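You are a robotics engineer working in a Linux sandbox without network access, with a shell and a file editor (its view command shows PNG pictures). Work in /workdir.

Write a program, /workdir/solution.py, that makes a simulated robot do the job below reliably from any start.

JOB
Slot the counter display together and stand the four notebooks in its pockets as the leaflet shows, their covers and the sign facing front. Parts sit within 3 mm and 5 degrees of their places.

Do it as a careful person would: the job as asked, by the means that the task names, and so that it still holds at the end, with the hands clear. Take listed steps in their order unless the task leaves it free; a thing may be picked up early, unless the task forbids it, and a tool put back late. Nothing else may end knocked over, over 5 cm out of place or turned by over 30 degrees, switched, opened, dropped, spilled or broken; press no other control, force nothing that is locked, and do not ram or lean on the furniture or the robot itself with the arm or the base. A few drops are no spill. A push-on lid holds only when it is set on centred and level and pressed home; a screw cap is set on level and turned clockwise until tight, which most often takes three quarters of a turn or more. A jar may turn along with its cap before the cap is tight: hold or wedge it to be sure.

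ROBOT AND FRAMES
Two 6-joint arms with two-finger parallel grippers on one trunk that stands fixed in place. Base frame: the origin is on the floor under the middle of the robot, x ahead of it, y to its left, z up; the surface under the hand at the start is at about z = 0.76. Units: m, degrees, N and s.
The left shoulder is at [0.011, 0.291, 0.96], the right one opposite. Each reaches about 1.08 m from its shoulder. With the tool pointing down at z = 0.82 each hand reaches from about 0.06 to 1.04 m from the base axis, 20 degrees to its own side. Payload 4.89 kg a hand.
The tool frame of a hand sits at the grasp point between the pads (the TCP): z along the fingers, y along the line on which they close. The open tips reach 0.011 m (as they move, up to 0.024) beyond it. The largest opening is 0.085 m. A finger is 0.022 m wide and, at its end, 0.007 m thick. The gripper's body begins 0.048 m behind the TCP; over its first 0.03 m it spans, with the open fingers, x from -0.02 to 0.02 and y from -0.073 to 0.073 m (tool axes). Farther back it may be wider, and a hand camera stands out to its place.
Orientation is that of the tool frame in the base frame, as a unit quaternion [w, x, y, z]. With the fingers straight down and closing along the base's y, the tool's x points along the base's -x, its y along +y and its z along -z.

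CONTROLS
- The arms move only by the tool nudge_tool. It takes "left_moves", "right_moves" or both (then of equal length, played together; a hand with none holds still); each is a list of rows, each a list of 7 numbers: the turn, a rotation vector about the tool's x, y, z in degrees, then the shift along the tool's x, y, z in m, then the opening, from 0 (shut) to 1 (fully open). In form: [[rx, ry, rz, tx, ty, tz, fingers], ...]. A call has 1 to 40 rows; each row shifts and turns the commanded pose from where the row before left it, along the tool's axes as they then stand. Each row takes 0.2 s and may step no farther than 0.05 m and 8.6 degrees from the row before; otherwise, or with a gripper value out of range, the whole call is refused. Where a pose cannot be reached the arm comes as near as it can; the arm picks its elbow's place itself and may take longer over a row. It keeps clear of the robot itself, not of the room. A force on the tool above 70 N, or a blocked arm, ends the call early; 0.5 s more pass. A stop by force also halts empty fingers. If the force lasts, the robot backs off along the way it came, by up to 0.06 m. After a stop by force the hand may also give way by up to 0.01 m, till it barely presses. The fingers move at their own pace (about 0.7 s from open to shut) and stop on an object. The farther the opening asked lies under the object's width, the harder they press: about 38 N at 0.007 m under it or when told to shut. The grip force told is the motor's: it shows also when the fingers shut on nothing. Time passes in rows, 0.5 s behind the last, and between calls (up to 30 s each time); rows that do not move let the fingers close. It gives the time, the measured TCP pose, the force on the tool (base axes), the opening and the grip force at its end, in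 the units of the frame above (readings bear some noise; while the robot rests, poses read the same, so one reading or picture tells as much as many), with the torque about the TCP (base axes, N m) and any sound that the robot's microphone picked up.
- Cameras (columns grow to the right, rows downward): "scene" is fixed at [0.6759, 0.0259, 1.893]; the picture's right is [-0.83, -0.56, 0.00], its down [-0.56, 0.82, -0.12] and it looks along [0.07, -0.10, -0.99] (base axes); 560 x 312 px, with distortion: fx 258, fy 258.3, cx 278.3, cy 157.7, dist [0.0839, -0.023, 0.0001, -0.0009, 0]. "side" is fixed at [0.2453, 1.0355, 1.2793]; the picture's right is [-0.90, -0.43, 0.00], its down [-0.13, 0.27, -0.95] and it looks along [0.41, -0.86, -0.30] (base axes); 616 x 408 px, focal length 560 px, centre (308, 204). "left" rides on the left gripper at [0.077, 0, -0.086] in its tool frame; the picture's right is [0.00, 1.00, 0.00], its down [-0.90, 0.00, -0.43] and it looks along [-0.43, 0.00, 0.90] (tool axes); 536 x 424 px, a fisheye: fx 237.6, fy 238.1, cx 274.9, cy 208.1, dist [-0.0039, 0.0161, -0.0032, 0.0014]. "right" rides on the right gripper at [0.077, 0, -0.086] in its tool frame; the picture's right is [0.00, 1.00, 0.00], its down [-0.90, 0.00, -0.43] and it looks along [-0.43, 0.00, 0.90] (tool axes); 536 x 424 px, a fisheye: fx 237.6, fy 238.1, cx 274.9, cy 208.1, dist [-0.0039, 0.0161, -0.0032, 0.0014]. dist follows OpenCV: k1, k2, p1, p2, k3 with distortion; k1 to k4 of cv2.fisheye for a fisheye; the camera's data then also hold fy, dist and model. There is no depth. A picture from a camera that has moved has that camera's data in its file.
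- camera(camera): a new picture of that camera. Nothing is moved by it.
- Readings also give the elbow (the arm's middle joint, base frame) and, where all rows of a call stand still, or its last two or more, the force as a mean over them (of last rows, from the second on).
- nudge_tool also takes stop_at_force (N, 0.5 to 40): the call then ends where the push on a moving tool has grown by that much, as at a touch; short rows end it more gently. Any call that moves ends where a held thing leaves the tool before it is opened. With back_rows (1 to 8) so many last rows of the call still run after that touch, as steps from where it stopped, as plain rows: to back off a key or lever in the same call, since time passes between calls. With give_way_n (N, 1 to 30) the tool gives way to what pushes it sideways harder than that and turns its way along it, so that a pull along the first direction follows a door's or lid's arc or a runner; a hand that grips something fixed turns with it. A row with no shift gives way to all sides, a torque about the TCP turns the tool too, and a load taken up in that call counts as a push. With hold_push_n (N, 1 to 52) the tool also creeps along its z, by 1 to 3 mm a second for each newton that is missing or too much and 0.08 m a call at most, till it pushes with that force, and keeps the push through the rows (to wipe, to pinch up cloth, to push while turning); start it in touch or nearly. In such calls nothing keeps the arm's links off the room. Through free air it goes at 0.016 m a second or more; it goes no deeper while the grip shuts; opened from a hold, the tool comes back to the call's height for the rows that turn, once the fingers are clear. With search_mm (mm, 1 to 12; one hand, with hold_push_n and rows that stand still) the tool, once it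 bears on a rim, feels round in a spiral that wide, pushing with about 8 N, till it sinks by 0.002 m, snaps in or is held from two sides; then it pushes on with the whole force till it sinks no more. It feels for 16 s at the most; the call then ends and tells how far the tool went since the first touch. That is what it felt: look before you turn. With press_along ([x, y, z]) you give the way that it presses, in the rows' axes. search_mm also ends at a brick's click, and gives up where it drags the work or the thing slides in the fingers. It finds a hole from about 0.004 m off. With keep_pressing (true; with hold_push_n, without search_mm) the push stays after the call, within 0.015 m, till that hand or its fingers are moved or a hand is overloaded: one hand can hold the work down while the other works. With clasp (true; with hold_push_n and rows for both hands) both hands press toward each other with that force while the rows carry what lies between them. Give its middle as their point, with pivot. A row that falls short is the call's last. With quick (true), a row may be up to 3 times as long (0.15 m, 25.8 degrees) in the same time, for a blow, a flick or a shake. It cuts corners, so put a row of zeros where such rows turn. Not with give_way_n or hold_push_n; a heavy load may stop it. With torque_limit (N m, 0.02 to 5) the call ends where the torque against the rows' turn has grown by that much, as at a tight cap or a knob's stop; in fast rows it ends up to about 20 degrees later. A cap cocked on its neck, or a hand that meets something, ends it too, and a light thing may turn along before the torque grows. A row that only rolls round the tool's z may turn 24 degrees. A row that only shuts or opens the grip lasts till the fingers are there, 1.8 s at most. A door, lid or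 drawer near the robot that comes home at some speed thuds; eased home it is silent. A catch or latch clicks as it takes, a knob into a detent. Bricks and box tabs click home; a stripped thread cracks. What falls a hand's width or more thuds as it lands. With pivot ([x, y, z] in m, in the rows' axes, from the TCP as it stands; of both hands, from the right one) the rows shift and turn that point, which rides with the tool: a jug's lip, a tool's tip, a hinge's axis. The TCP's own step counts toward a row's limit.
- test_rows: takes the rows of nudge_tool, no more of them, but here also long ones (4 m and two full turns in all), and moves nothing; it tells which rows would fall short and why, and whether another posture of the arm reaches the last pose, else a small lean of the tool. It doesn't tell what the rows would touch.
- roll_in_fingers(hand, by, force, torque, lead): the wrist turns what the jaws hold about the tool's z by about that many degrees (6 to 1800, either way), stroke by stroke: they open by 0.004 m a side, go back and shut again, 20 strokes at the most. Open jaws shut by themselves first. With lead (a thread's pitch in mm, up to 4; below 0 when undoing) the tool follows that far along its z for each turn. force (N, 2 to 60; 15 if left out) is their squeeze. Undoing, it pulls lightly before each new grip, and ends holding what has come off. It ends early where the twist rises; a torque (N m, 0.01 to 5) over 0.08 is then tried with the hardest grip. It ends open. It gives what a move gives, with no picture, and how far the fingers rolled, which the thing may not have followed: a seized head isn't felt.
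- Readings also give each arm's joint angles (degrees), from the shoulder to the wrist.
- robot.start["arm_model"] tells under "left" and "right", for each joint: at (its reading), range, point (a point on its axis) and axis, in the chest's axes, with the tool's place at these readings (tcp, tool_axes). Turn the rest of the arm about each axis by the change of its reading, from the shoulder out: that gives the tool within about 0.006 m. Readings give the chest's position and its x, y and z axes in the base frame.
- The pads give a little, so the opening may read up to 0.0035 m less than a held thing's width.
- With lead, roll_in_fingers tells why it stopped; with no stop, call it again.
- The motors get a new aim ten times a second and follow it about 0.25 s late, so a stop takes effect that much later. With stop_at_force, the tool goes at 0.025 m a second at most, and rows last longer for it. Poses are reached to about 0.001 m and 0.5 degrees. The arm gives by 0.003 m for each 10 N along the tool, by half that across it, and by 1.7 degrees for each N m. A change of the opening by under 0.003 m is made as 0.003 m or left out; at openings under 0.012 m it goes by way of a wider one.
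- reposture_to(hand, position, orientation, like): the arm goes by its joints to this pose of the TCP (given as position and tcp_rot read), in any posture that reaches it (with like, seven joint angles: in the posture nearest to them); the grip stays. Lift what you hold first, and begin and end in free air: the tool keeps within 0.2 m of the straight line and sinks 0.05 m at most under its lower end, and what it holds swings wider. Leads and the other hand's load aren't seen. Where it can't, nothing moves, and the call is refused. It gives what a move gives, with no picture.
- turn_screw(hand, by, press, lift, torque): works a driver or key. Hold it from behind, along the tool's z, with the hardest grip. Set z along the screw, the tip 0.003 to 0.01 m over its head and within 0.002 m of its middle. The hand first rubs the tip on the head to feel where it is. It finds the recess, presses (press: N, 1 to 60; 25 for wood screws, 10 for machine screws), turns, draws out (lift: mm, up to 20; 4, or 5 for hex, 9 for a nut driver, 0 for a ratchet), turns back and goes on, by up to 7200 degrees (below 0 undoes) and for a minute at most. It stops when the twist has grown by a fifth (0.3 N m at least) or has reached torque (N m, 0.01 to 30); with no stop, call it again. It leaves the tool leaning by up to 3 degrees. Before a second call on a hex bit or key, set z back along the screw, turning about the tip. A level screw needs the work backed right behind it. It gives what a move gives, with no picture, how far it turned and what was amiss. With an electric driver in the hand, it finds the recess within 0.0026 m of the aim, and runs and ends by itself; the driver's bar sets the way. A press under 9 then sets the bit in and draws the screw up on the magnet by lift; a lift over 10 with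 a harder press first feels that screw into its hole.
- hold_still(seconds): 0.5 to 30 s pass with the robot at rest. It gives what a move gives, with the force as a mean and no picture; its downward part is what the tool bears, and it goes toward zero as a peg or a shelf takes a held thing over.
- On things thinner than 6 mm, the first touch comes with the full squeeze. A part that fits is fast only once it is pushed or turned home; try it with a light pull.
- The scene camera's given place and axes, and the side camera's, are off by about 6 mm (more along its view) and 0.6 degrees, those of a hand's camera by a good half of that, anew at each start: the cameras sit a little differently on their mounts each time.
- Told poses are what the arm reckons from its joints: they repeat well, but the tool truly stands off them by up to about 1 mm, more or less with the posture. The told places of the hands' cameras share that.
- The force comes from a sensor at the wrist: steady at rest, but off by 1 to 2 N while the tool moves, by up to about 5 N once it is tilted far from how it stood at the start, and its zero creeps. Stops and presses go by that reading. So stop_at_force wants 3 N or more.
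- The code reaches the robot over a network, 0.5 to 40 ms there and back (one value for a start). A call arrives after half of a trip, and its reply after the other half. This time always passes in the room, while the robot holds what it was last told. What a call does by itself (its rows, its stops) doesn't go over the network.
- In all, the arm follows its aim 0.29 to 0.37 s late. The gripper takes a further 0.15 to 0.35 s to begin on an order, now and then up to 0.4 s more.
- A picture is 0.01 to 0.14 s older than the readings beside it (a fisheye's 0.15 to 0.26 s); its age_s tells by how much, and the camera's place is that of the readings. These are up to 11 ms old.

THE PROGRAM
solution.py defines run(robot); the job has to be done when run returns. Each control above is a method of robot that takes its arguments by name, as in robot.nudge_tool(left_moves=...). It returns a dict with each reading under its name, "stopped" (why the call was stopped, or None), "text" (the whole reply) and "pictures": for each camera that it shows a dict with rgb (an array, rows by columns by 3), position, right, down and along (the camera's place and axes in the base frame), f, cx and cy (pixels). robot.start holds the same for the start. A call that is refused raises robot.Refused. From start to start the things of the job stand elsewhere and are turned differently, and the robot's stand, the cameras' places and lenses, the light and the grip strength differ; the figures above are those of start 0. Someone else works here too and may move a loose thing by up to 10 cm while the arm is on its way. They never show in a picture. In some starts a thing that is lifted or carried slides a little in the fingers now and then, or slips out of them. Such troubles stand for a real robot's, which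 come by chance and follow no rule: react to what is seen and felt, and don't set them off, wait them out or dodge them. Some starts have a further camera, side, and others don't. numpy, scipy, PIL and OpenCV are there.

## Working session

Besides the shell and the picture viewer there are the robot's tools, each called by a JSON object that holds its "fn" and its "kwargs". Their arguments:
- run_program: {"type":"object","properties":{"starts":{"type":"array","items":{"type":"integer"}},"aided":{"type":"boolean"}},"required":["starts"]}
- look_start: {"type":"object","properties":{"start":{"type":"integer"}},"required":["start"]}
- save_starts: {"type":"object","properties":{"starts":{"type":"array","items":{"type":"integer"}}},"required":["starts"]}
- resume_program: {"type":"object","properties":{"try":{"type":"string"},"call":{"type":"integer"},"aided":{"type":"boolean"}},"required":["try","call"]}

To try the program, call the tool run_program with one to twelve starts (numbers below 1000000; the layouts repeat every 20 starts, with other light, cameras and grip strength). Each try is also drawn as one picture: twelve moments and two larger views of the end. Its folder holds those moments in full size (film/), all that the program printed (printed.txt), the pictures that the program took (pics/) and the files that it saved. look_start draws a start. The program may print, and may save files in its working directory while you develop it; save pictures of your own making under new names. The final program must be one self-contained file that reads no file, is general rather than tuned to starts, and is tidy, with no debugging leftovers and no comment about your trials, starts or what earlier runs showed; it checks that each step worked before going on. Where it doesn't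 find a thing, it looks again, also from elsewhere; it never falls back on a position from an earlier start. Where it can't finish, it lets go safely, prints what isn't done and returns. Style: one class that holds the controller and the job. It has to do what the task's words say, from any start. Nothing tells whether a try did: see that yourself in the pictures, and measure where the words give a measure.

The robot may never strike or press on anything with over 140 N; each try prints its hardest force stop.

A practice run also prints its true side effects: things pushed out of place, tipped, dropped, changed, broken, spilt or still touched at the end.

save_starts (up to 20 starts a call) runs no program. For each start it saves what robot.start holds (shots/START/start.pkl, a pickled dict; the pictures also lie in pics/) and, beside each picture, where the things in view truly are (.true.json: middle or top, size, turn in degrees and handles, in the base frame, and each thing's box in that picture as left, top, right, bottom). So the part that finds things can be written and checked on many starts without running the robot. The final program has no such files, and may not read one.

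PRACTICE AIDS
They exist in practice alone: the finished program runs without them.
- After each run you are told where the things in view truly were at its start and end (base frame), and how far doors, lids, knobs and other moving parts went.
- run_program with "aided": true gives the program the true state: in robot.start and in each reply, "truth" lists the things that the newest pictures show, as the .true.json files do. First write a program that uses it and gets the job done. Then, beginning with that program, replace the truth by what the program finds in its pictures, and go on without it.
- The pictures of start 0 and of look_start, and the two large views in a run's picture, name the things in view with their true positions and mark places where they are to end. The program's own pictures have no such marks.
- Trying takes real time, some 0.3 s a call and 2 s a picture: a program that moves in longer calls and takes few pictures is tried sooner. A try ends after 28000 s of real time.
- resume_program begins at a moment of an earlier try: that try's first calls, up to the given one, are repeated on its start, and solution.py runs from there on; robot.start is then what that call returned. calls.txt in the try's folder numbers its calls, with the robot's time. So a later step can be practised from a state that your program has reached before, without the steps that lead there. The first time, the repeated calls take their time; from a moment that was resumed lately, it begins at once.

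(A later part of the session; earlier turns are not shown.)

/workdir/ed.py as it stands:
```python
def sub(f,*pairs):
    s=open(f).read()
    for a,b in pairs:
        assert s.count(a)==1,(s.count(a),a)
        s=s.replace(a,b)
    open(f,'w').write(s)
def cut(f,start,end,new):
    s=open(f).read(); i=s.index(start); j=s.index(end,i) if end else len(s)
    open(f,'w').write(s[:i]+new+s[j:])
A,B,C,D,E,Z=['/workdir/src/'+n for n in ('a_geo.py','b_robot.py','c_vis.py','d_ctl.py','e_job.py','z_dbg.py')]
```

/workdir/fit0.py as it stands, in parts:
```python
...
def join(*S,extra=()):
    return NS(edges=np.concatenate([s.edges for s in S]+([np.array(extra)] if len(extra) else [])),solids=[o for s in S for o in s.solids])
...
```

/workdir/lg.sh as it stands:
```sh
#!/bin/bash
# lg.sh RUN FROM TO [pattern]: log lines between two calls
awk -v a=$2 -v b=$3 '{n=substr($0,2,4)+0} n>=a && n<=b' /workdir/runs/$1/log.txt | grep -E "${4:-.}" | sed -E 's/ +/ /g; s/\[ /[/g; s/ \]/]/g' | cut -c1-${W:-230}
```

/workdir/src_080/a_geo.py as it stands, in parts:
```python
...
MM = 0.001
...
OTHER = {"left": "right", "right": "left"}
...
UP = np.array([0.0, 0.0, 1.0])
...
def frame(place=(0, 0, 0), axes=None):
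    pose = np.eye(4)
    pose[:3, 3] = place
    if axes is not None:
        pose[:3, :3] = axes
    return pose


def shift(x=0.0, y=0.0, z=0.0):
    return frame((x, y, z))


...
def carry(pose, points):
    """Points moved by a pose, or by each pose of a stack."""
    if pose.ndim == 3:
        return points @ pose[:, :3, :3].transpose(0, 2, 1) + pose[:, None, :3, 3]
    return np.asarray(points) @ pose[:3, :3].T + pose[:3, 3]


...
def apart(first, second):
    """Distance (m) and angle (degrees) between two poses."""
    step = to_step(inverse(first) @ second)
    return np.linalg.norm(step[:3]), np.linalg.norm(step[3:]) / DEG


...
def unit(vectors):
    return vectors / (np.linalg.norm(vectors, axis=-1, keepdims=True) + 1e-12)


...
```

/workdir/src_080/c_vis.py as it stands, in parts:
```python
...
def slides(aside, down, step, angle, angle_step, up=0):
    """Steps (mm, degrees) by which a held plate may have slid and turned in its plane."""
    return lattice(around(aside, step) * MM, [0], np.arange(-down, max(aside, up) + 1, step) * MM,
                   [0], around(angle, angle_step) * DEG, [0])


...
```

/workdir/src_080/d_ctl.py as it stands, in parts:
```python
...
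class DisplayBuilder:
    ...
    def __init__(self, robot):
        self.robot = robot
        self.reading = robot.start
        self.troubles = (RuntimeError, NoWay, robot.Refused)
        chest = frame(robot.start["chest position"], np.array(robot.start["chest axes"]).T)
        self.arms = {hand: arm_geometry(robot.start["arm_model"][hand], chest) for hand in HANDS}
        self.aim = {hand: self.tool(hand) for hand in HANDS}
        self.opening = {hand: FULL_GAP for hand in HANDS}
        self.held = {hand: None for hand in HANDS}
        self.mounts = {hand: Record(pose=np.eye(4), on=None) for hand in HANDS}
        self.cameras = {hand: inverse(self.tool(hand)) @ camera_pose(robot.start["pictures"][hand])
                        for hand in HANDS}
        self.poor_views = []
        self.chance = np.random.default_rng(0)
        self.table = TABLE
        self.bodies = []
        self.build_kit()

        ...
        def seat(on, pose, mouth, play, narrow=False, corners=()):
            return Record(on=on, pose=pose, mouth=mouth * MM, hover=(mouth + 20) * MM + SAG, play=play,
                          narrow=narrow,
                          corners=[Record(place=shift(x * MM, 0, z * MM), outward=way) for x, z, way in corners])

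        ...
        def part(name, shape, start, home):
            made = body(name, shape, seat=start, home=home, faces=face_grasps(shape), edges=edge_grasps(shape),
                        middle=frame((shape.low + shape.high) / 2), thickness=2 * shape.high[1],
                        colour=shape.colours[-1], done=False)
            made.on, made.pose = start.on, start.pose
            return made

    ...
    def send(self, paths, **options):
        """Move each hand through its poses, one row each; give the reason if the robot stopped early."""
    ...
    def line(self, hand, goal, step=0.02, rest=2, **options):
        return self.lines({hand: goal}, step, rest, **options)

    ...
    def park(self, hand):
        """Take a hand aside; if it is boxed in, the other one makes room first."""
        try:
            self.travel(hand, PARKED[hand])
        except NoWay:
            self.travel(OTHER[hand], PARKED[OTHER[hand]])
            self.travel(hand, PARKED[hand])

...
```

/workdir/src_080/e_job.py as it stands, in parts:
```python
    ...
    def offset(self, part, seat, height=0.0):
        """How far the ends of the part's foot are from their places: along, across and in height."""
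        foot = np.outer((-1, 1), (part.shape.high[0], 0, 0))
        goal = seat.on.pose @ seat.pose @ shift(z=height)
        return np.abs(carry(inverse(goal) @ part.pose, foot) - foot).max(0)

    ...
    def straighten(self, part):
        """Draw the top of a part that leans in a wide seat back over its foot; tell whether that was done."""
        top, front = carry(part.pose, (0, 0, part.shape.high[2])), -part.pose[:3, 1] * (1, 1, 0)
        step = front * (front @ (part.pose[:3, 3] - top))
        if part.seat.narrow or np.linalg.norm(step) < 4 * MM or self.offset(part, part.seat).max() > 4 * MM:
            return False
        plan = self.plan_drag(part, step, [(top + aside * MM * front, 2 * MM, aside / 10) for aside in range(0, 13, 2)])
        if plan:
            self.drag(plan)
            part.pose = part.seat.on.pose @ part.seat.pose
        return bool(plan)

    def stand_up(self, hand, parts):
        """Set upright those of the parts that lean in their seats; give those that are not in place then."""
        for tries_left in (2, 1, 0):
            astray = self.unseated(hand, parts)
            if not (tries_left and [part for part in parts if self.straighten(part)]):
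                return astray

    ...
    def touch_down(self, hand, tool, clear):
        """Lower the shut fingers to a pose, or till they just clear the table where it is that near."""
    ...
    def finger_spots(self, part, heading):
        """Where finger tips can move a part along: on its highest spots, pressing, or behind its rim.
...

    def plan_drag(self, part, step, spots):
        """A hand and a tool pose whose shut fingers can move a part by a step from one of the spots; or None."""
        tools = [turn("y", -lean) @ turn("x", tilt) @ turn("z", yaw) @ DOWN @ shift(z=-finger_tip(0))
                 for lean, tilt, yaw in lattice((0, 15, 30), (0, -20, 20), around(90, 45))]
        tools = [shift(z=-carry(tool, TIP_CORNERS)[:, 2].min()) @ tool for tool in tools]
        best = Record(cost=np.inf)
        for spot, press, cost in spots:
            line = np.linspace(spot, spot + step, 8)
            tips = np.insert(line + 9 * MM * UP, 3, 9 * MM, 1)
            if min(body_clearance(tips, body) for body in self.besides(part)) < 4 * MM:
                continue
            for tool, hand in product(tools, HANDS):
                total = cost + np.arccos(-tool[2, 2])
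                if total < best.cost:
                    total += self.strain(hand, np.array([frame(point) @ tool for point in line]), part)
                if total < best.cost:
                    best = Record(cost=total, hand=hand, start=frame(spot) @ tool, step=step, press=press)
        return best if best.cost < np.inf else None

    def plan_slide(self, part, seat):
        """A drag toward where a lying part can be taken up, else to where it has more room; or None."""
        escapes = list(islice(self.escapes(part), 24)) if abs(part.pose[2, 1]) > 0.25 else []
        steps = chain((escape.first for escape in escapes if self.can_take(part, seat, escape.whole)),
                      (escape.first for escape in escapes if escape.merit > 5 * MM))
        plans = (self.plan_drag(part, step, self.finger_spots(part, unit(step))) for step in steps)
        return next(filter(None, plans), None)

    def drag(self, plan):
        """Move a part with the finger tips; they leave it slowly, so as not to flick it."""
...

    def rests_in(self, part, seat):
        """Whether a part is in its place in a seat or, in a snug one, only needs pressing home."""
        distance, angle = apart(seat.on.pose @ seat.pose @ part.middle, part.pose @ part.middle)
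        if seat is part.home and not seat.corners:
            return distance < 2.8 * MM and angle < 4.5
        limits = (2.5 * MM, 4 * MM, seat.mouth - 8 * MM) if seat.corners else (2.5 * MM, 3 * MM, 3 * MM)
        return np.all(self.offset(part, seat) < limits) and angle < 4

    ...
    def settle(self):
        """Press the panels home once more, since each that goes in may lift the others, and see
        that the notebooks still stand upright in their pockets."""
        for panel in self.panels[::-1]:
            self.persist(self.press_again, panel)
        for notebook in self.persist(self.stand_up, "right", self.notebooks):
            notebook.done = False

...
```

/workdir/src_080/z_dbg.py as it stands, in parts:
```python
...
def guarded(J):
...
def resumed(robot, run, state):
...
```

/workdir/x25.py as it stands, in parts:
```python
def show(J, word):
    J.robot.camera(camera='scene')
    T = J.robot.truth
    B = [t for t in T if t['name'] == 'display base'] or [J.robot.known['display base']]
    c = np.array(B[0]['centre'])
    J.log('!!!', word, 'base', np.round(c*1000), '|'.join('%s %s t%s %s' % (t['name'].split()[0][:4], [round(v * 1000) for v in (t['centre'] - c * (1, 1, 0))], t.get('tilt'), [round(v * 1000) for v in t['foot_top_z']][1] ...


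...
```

```bash
cd /workdir && cat build.py; sed -n '150,420p' src/z_dbg.py | cut -c1-200 | grep -v "^$" | tail -130; ls runs/081_start310/state_*; cat x60.py
```

```text
import sys,glob,pickle,os
core=''.join(open(f).read() for f in sorted(glob.glob('/workdir/src/[a-y]_*.py')))
if len(sys.argv)>1 and sys.argv[1]=='final': out=core
else:
    out=core+open('/workdir/src/z_dbg.py').read()
    if len(sys.argv)>1 and sys.argv[1]=='resume':
        run=os.path.basename(sorted(glob.glob('/workdir/runs/%s*'%sys.argv[2]))[-1])
        out+='\n\ndef run(robot):\n    J = resumed(robot, %r, %r)\n    J.prepare = lambda: None\n    guarded(J)\n'%(run,'state_%03d.pkl'%int(sys.argv[3]))
        print(run)
    elif len(sys.argv)>1: out+='\n\n'+open(sys.argv[1]).read()
compile(out,'solution.py','exec'); open('/workdir/solution.py','w').write(out); print(len(out.splitlines()),'lines')
    def pressing_way(self, hand, part, corner, rise):
        w = super().pressing_way(hand, part, corner, rise)
        joints, ease = solve_joints(self.arms[hand], w)
        self.log('way', hand, part.name, 'z', w[2][:3, 2], 'y', w[2][:3, 1], 'tip', carry(inverse(self.base.pose) @ w[2], (0, 0, finger_tip(0))) / MM, 'room', self.clearances(hand, joints, 0.0, self.r
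        return w
    def draw_out(self, hand, seat):
        f = self.held[hand].unloaded
        super().draw_out(hand, seat)
        self.log('draw_out', bool(self.held[hand]), 'dF', self.force(hand) - f)
    def straighten(self, part):
        line = (part.name, mmdeg(inverse(part.seat.on.pose @ part.seat.pose) @ part.pose), self.versus(part))
        r = super().straighten(part)
        self.log('!!! straightened' if r else 'left alone', *line)
        return r
    def press(self, tools, force):
        r = super().press(tools, force)
        self.log('press', force / MM, r / MM, *['%s %.1f d %s F %s' % (h, (inverse(t) @ self.tool(h))[2, 3] / t[2, 2] / MM, (self.tool(h) - t)[:2, 3] / MM, self.force(h)) for h, t in tools.items()], (
        return r
    def seated(self, views, part):
        s = dump_state(self)
        r = super().seated(views, part)
        self.case('seated', s, views=[v.index for v in views], body=part.name)
        self.log('seated', part.name, r, mmdeg(inverse(part.seat.on.pose @ part.seat.pose) @ part.pose), 'sup %.2f' % part.support, self.versus(part), 'case', self.ncase)
        return r
    def finals(self, word):
        self.robot.camera(camera='scene')
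        T = self.robot.truth or []
        T = T + [t for k, t in self.robot.known.items() if all(u['name'] != k for u in T)]
        B = [t for t in T if t['name'] == 'display base']
        for p in self.parts if B else []:
            home = shift(*B[0]['centre'][:2], TABLE) @ turn('z', B[0]['yaw'] + 90) @ p.home.pose
            c = carry(home, (p.shape.low + p.shape.high) / 2)
            t = min(T, key=lambda t: np.linalg.norm(c - t['centre']) + (p.name.split()[-1] not in t['name']))
            self.log(word, p.name, (t['centre'] - c) / MM, 'tilt', t.get('tilt'), t['foot_top_z'])
    def settle(self):
        pickle.dump(dump_state(self), open('state_%03d.pkl' % self.robot.n, 'wb'))
        self.log('=== SETTLE')
        self.finals('before')
        super().settle()
    def plan_detour(self, part):
        return super().plan_detour(part) if part.on else Record(mover=None)
    def get_past(self, hand, seat):
        r = super().get_past(hand, seat)
        self.log('!!! get_past', r)
        return r
    def grip(self, part, plan):
        hand = plan.hand
        try:
            super().grip(part, plan)
        except RuntimeError:
            self.log('missed gap %.1f' % (self.gap(hand) / MM))
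            raise
        g = self.held[hand].grasp
        self.log('grip', hand, 'x %d z %d lean %d flip %d' % (g[0, 3] / MM, (g[2, 3] - part.shape.high[2]) / MM, round(np.degrees(np.arctan2(g[0, 2], -g[2, 2]))), g[1, 1] < 0), 'gap %.1f force %s' % (
    def hunt(self, views, part, spot):
        s = dump_state(self)
        r = super().hunt(views, part, spot)
        self.case('trace', s, views=[v.index for v in views], body=part.name, spot=spot)
        pickle.dump(dump_state(self), open('state_%03d.pkl' % self.robot.n, 'wb'))
        self.log('!!! hunt', part.name, r[0], 'lead %.0f' % (np.linalg.norm(r[1] - spot) / MM), 'at', (part.pose @ part.middle)[:3, 3] / MM, 'normal', part.pose[:3, 1], 'up', part.pose[:3, 2], 'sup %.
        return r
    def sight(self, views, part):
        s, p = dump_state(self), part.pose @ part.middle
        r = super().sight(views, part)
        if True:
            self.case('sight', s, views=[v.index for v in views], body=part.name)
            self.log('sight', r, part.name, mmdeg(inverse(p) @ part.pose @ part.middle), 'match %.2f sup %.2f' % (self.match(views, [part]), part.support), self.versus(part), 'case', self.ncase)
        return r
    def tip_up(self, part, plan):
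        self.log('!!! tip_up', plan.hand, 'along', plan.tipping.hinge[:3, 0], 'cost %.2f' % plan.cost, 'final', plan.grip.final, 'stop z', plan.stop[0][:3, 2], 'y', plan.stop[0][:3, 1], 'push z', plan
        self.tipping = part
        try:
            super().tip_up(part, plan)
        finally:
            self.tipping = None
    def where(self, part):
        key = part.name.split()
        T = [t for t in self.robot.truth or [] if key[-1] in t['name'] and (key[0] in t['name'] or key[-1] == 'cheek') and 'holder' not in t['name']]
        t = T and min(T, key=lambda t: np.linalg.norm((part.pose @ part.middle)[:3, 3] - t['centre']))
        return t and (t['centre'], t.get('tilt'), t['yaw'], t['foot_top_z'])
    def touch_down(self, hand, tool, clear):
        super().touch_down(hand, tool, clear)
        self.log('touch_down', hand, (self.tool(hand) - tool)[:3, 3] / MM, self.force(hand))
    def take(self, part, plan):
        self.log('take', plan.hand, 'edges' if plan.kind.sink else 'faces', 'F', self.force('left'), self.force('right'))
        super().take(part, plan)
    def drag(self, plan):
        self.log('!!! drag', plan.hand, plan.start[:3, 3] / MM, plan.start[:3, 2], plan.start[:3, 1], plan.step / MM, plan.press)
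        super().drag(plan)
    def hand_over(self, giver, seat):
        pickle.dump(dump_state(self), open('state_%03d.pkl' % self.robot.n, 'wb'))
        self.log('!!! hand_over from', giver)
        super().hand_over(giver, seat)
    def move(self, part, seat):
        pickle.dump(dump_state(self), open('state_%03d.pkl' % self.robot.n, 'wb'))
        plan = self.plan_grasp(part, seat)
        g = getattr(plan, 'grasp', np.eye(4))
        self.log('=== MOVE', part.name, 'to', seat.on.name, getattr(plan, 'hand', None), 'x %d z %d lean %d flip %d cost %.2f' % (g[0, 3] / MM, (g[2, 3] - part.shape.high[2]) / MM, round(np.degrees(np
        try:
            return super().move(part, seat)
        except Exception as e:
            self.log('!!! FAIL', repr(e))
            raise
def guarded(J):
    try:
        J.work()
    except Exception:
        J.log(traceback.format_exc())
    pickle.dump(dump_state(J), open('state_end.pkl', 'wb'))
    try:
        J.finals('final')
    except Exception:
        print(traceback.format_exc())
    J.log('END')
    sys.stdout.flush()
    open('log.txt', 'w').write('\n'.join(LOG) + '\n')
def run(robot):
    pickle.dump({k: v for k, v in robot.start.items()}, open('start.pkl', 'wb'))
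    guarded(Debug(Spy(robot)))
def resumed(robot, run, state):
    start = pickle.load(open('/workdir/runs/%s/start.pkl' % run, 'rb'))
    spy = Spy(robot)
    spy.start = start
    J = Debug(spy)
    pickle.dump(start, open('start.pkl', 'wb'))
    d = pickle.load(open('/workdir/runs/%s/%s' % (run, state), 'rb'))
    load_state(J, d.get('after', d))
    if state.startswith('state_') and state[6:9].isdigit():
        spy.n = int(state[6:9])
    return J
runs/081_start310/state_035.pkl
runs/081_start310/state_068.pkl
runs/081_start310/state_103.pkl
runs/081_start310/state_112.pkl
runs/081_start310/state_122.pkl
runs/081_start310/state_133.pkl
runs/081_start310/state_144.pkl
runs/081_start310/state_185.pkl
runs/081_start310/state_220.pkl
runs/081_start310/state_269.pkl
runs/081_start310/state_294.pkl
runs/081_start310/state_333.pkl
runs/081_start310/state_357.pkl
runs/081_start310/state_384.pkl
runs/081_start310/state_396.pkl
runs/081_start310/state_405.pkl
runs/081_start310/state_416.pkl
runs/081_start310/state_440.pkl
runs/081_start310/state_455.pkl
runs/081_start310/state_477.pkl
runs/081_start310/state_489.pkl
runs/081_start310/state_510.pkl
runs/081_start310/state_522.pkl
runs/081_start310/state_545.pkl
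runs/081_start310/state_559.pkl
runs/081_start310/state_568.pkl
runs/081_start310/state_579.pkl
runs/081_start310/state_590.pkl
runs/081_start310/state_614.pkl
runs/081_start310/state_625.pkl
runs/081_start310/state_646.pkl
runs/081_start310/state_662.pkl
runs/081_start310/state_684.pkl
runs/081_start310/state_697.pkl
runs/081_start310/state_717.pkl
runs/081_start310/state_727.pkl
runs/081_start310/state_737.pkl
runs/081_start310/state_749.pkl
runs/081_start310/state_763.pkl
runs/081_start310/state_789.pkl
runs/081_start310/state_813.pkl
runs/081_start310/state_897.pkl
runs/081_start310/state_921.pkl
runs/081_start310/state_934.pkl
runs/081_start310/state_945.pkl
runs/081_start310/state_976.pkl
runs/081_start310/state_end.pkl
def run(robot):
    print([l for l in robot.start['text'].split('\n') if l.startswith(('left_pos', 'left_ft', 'left_finger', 'left_grasp', 'left_wrist')) or ':' not in l or 'stop' in l])
    r = robot.camera(camera='scene')
    for t in r.get('truth') or []:
        if 'cross' in t['name'] or 'cheek' in t['name'] or 'base' in t['name']:
            print(t['name'], t['centre'], t['yaw'], t.get('tilt'), t['foot_top_z'])
```

```bash
cd /workdir && cat > e12.py <<'E'
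from ed import *
cut(E, '    def straighten(self, part):', '    def stand_up(self', '''    def straighten(self, part):
        """Draw a part that leans in a wide seat upright by its top; tell whether that was done.

        On the way it is leant back over the wall behind it, which levers its foot to the middle."""
        place, top = part.seat.on.pose @ part.seat.pose, carry(part.pose, (0, 0, part.shape.high[2]))
        back = place[:3, 1]
        lean, behind = (back @ (top - foot[:3, 3]) for foot in (part.pose, place))
        if part.seat.narrow or abs(lean) < 3.3 * MM or self.offset(part, part.seat).max() > 4 * MM:
            return False
        spots = [(top - aside * MM * back, MM, aside / 10) for aside in range(0, 13, 2)]
        plan = self.plan_drag(part, back * max(0.0, 6.5 * MM - behind), spots)
        if plan:
            self.drag(plan, -behind * back)
            part.pose = place
        return bool(plan)

''')
cut(E, '    def drag(self, plan):', '    def rests_in(self', '''    def drag(self, plan, *further):
        """Move a part with the finger tips by the planned shift, then on to further ones.

        The tips leave it slowly, so as not to flick it."""
        hand, legs = plan.hand, pairwise([np.zeros(3), plan.step, *further])
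        self.park(OTHER[hand])
        self.touch_down(hand, plan.start, 0.0)
        shares = np.clip(np.linspace(-0.1, 1.1, 36), 0, 1)
        way = [frame(first + share * (last - first) - plan.press * UP) @ self.aim[hand]
               for (first, last), share in product(legs, shares)]
        self.send({hand: way}, stop_at_force=25 if plan.press > 0 else 6)
        for rise, step in ((plan.press + 2 * MM, 0.25 * MM), (0.04, 0.005)):
            self.line(hand, shift(z=rise) @ self.aim[hand], step)

''')
sub(E, ('''        plans = (self.plan_drag(part, step, self.finger_spots(part, unit(step))) for step in steps)
        return next(filter(None, plans), None)
''', '''        plans = (self.plan_drag(part, step, self.untried_spots(part, unit(step))) for step in steps)
        return next(filter(None, plans), None)
'''), ('''    def plan_drag(self, part, step, spots):''', '''    def untried_spots(self, part, heading):
        """The finger spots, but for those of a kind that has already failed to move the part that way."""
        failed = [plan.press for pose, plan in self.slides
                  if apart(pose, part.pose)[0] < 0.015 and unit(plan.step) @ heading > 0.85]
        return ((spot, press, cost) for spot, press, cost in self.finger_spots(part, heading) if press not in failed)

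    def plan_drag(self, part, step, spots):'''),
('''                self.drag(plan)
                part.pose = frame(plan.step) @ part.pose
''', '''                self.slides.append((part.pose, plan))
                self.drag(plan)
                part.pose = frame(plan.step) @ part.pose
'''), ('''        self.poor_views = []
        for attempts_left''', '''        self.poor_views, self.slides = [], []
        for attempts_left'''))
sub(D, ('''        self.poor_views = []
''', '''        self.poor_views, self.slides = [], []
'''))
sub(Z, ('    def drag(self, plan):', '    def drag(self, plan, *further):'), ('super().drag(plan)', 'super().drag(plan, *further)'))
E
python3 e12.py; grep -n "itertools" src/*.py; grep -n "def slides" src/*.py
```

```text
src/a_geo.py:8:from itertools import chain, islice, product
src/c_vis.py:291:def slides(aside, down, step, angle, angle_step, up=0):
```

```bash
cd /workdir && sed -i 's/self\.slides/self.drags/g' src/d_ctl.py src/e_job.py && python3 - <<'E'
from ed import *
sub(E, ("hand, legs = plan.hand, pairwise([np.zeros(3), plan.step, *further])", "hand, shifts = plan.hand, [np.zeros(3), plan.step, *further]"),
 ("for (first, last), share in product(legs, shares)]", "for first, last in zip(shifts, shifts[1:]) for share in shares]"))
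E
cat > x70.py <<'E'
def notebooks_truth(J):
    J.robot.camera(camera='scene')
    T = {t['name']: t for t in J.robot.truth}
    T = dict(J.robot.known, **T)
    b = T['tall cross panel']
    return ' base %s tall %s %s | ' % (T.get('display base', b)['centre'], b['centre'], b.get('tilt')) + ' | '.join('%s %s t%s' % (p.name[:3], T[p.name.replace(' ', ' display ')]['centre'][:2], T[p.name.replace(' ', ' display ')].get('tilt')) for p in J.notebooks if p.name.replace(' ', ' display ') in T)


def knock(J, part, way):
    place = part.seat.on.pose @ part.seat.pose
    top, back = carry(place, (0, 0, part.shape.high[2])), place[:3, 1]
    plan = J.plan_drag(part, back * way * MM, [(top - aside * MM * back, MM, aside / 10) for aside in range(0, 13, 2)])
    if plan:
        J.drag(plan)


def trials(J, cases):
    for index, way in cases:
        part = J.notebooks[index]
        try:
            knock(J, part, way)
            J.park('left'); J.park('right')
            print('knocked', part.name[:3], way, notebooks_truth(J))
            astray = J.stand_up('right', J.notebooks)
            J.park('left'); J.park('right')
            print('   then', [p.name for p in astray], notebooks_truth(J))
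        except J.troubles as trouble:
            print('trouble', repr(trouble))


def run(robot):
    J = resumed(robot, '081_start310', 'state_976.pkl')
    def build():
        print('start', notebooks_truth(J))
        J.settle()
        J.park('left'); J.park('right')
        print('settled', notebooks_truth(J))
        trials(J, [(3, -16), (2, -16), (0, -14), (1, -14), (2, 8), (3, 8)])
    J.build = build
    guarded(J)
E
python3 build.py x70.py; grep -n "POCKETS = " -A2 src/a_geo.py
```

```text
2871 lines
221:POCKETS = {"green": (-24.25, -51.5, BASE_TOP), "red": (-24.25, 51.5, BASE_TOP),
222-           "purple": (-8.25, -51.5, RISER_TOP), "orange": (-8.25, 51.5, RISER_TOP)}
223-RACK_FLOOR = 8
```

{"fn": "resume_program", "kwargs": {"try": "081_start310", "call": 976, "aided": true}}

```text
start 310: the program ran to its end; ended at 5627 s after 388 calls; force stops 0; side effects: none; picture: runs/082_start310/film.png
truly, at the start (base frame, m): plywood cheek middle [0.709, -0.16, 0.816], turned -75.0 degrees; plywood cheek middle [0.719, -0.198, 0.816], turned -75.0 degrees; plywood cheek middle [0.73, -0.237, 0.816], turned -75.0 degrees; low cross panel middle [0.703, 0.303, 0.795], turned -61.0 degrees; medium cross panel middle [0.747, 0.327, 0.808], turned -61.0 degrees; tall cross panel middle [0.79, 0.352, 0.82], turned -61.0 degrees; display sign middle [0.831, 0.375, 0.881], turned -61.0 degrees; green display notebook middle [0.695, -0.389, 0.841], turned -80.0 degrees; purple display notebook middle [0.744, -0.38, 0.841], turned -80.0 degrees; red display notebook middle [0.793, -0.372, 0.841], turned -80.0 degrees; orange display notebook middle [0.842, -0.363, 0.841], turned -80.0 degrees; cheek holder middle [0.719, -0.198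, 0.773], turned -75.0 degrees
truly, at the end (base frame, m): plywood cheek middle [0.801, 0.122, 0.812], turned -90.0 degrees; plywood cheek middle [0.801, 0.02, 0.812], turned -90.0 degrees; plywood cheek middle [0.8, -0.083, 0.812], turned -90.0 degrees; low cross panel middle [0.768, 0.02, 0.808], turned -90.0 degrees; medium cross panel middle [0.785, 0.02, 0.82], turned -90.0 degrees; tall cross panel middle [0.801, 0.02, 0.833], turned -90.0 degrees; display sign middle [0.831, 0.02, 0.893], turned -90.0 degrees; green display notebook middle [0.775, -0.032, 0.853], turned -90.0 degrees; purple display notebook middle [0.791, -0.033, 0.883], turned -90.0 degrees; red display notebook middle [0.778, 0.071, 0.853], turned -90.0 degrees; orange display notebook middle [0.792, 0.071, 0.883], turned -90.0 degrees
start  base [0.8, 0.02, 0.785] tall [0.8, 0.02, 0.833] 1 | gre [0.775, -0.032] t0 | red [0.776, 0.071] t0 | pur [0.794, -0.033] t0 | ora [0.788, 0.071] t5
settled  base [0.8, 0.02, 0.785] tall [0.801, 0.02, 0.833] 1 | gre [0.775, -0.032] t0 | red [0.776, 0.071] t0 | pur [0.794, -0.033] t0 | ora [0.796, 0.071] t1
knocked ora -16  base [0.8, 0.02, 0.785] tall [0.8, 0.02, 0.833] 1 | gre [0.775, -0.032] t0 | red [0.776, 0.071] t0 | pur [0.794, -0.033] t0 | ora [0.788, 0.071] t5
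   then ['purple notebook']  base [0.8, 0.02, 0.785] tall [0.8, 0.02, 0.833] 1 | gre [0.775, -0.032] t0 | red [0.776, 0.071] t0 | pur [0.788, -0.033] t4 | ora [0.796, 0.071] t1
knocked pur -16  base [0.8, 0.02, 0.785] tall [0.8, 0.02, 0.833] 1 | gre [0.774, -0.032] t1 | red [0.776, 0.071] t0 | pur [0.785, -0.033] t7 | ora [0.794, 0.071] t0
   then []  base [0.8, 0.02, 0.785] tall [0.801, 0.02, 0.833] 1 | gre [0.775, -0.032] t0 | red [0.776, 0.071] t0 | pur [0.796, -0.033] t1 | ora [0.794, 0.071] t0
knocked gre -14  base [0.8, 0.02, 0.785] tall [0.8, 0.02, 0.833] 0 | gre [0.77, -0.032] t7 | red [0.776, 0.071] t0 | pur [0.794, -0.033] t0 | ora [0.794, 0.071] t0
   then []  base [0.8, 0.02, 0.785] tall [0.801, 0.02, 0.833] 1 | gre [0.778, -0.032] t0 | red [0.776, 0.071] t0 | pur [0.794, -0.033] t0 | ora [0.794, 0.071] t0
knocked red -14  base [0.8, 0.02, 0.785] tall [0.801, 0.02, 0.833] 1 | gre [0.778, -0.032] t0 | red [0.771, 0.071] t6 | pur [0.794, -0.033] t0 | ora [0.794, 0.071] t0
   then ['green notebook']  base [0.8, 0.02, 0.785] tall [0.801, 0.02, 0.833] 1 | gre [0.779, -0.032] t5 | red [0.778, 0.071] t0 | pur [0.794, -0.033] t0 | ora [0.794, 0.071] t0
knocked pur 8  base [0.8, 0.02, 0.785] tall [0.801, 0.02, 0.833] 1 | gre [0.779, -0.032] t5 | red [0.778, 0.071] t0 | pur [0.796, -0.033] t5 | ora [0.794, 0.071] t0
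   then []  base [0.8, 0.02, 0.785] tall [0.801, 0.02, 0.833] 1 | gre [0.775, -0.032] t1 | red [0.778, 0.071] t0 | pur [0.791, -0.033] t1 | ora [0.794, 0.071] t0
knocked ora 8  base [0.8, 0.02, 0.785] tall [0.801, 0.02, 0.833] 2 | gre [0.776, -0.032] t2 | red [0.778, 0.071] t0 | pur [0.791, -0.033] t1 | ora [0.797, 0.071] t4
   then []  base [0.8, 0.02, 0.785] tall [0.801, 0.02, 0.833] 2 | gre [0.775, -0.032] t1 | red [0.778, 0.071] t0 | pur [0.791, -0.033] t1 | ora [0.792, 0.071] t0
Not in place: orange notebook
```

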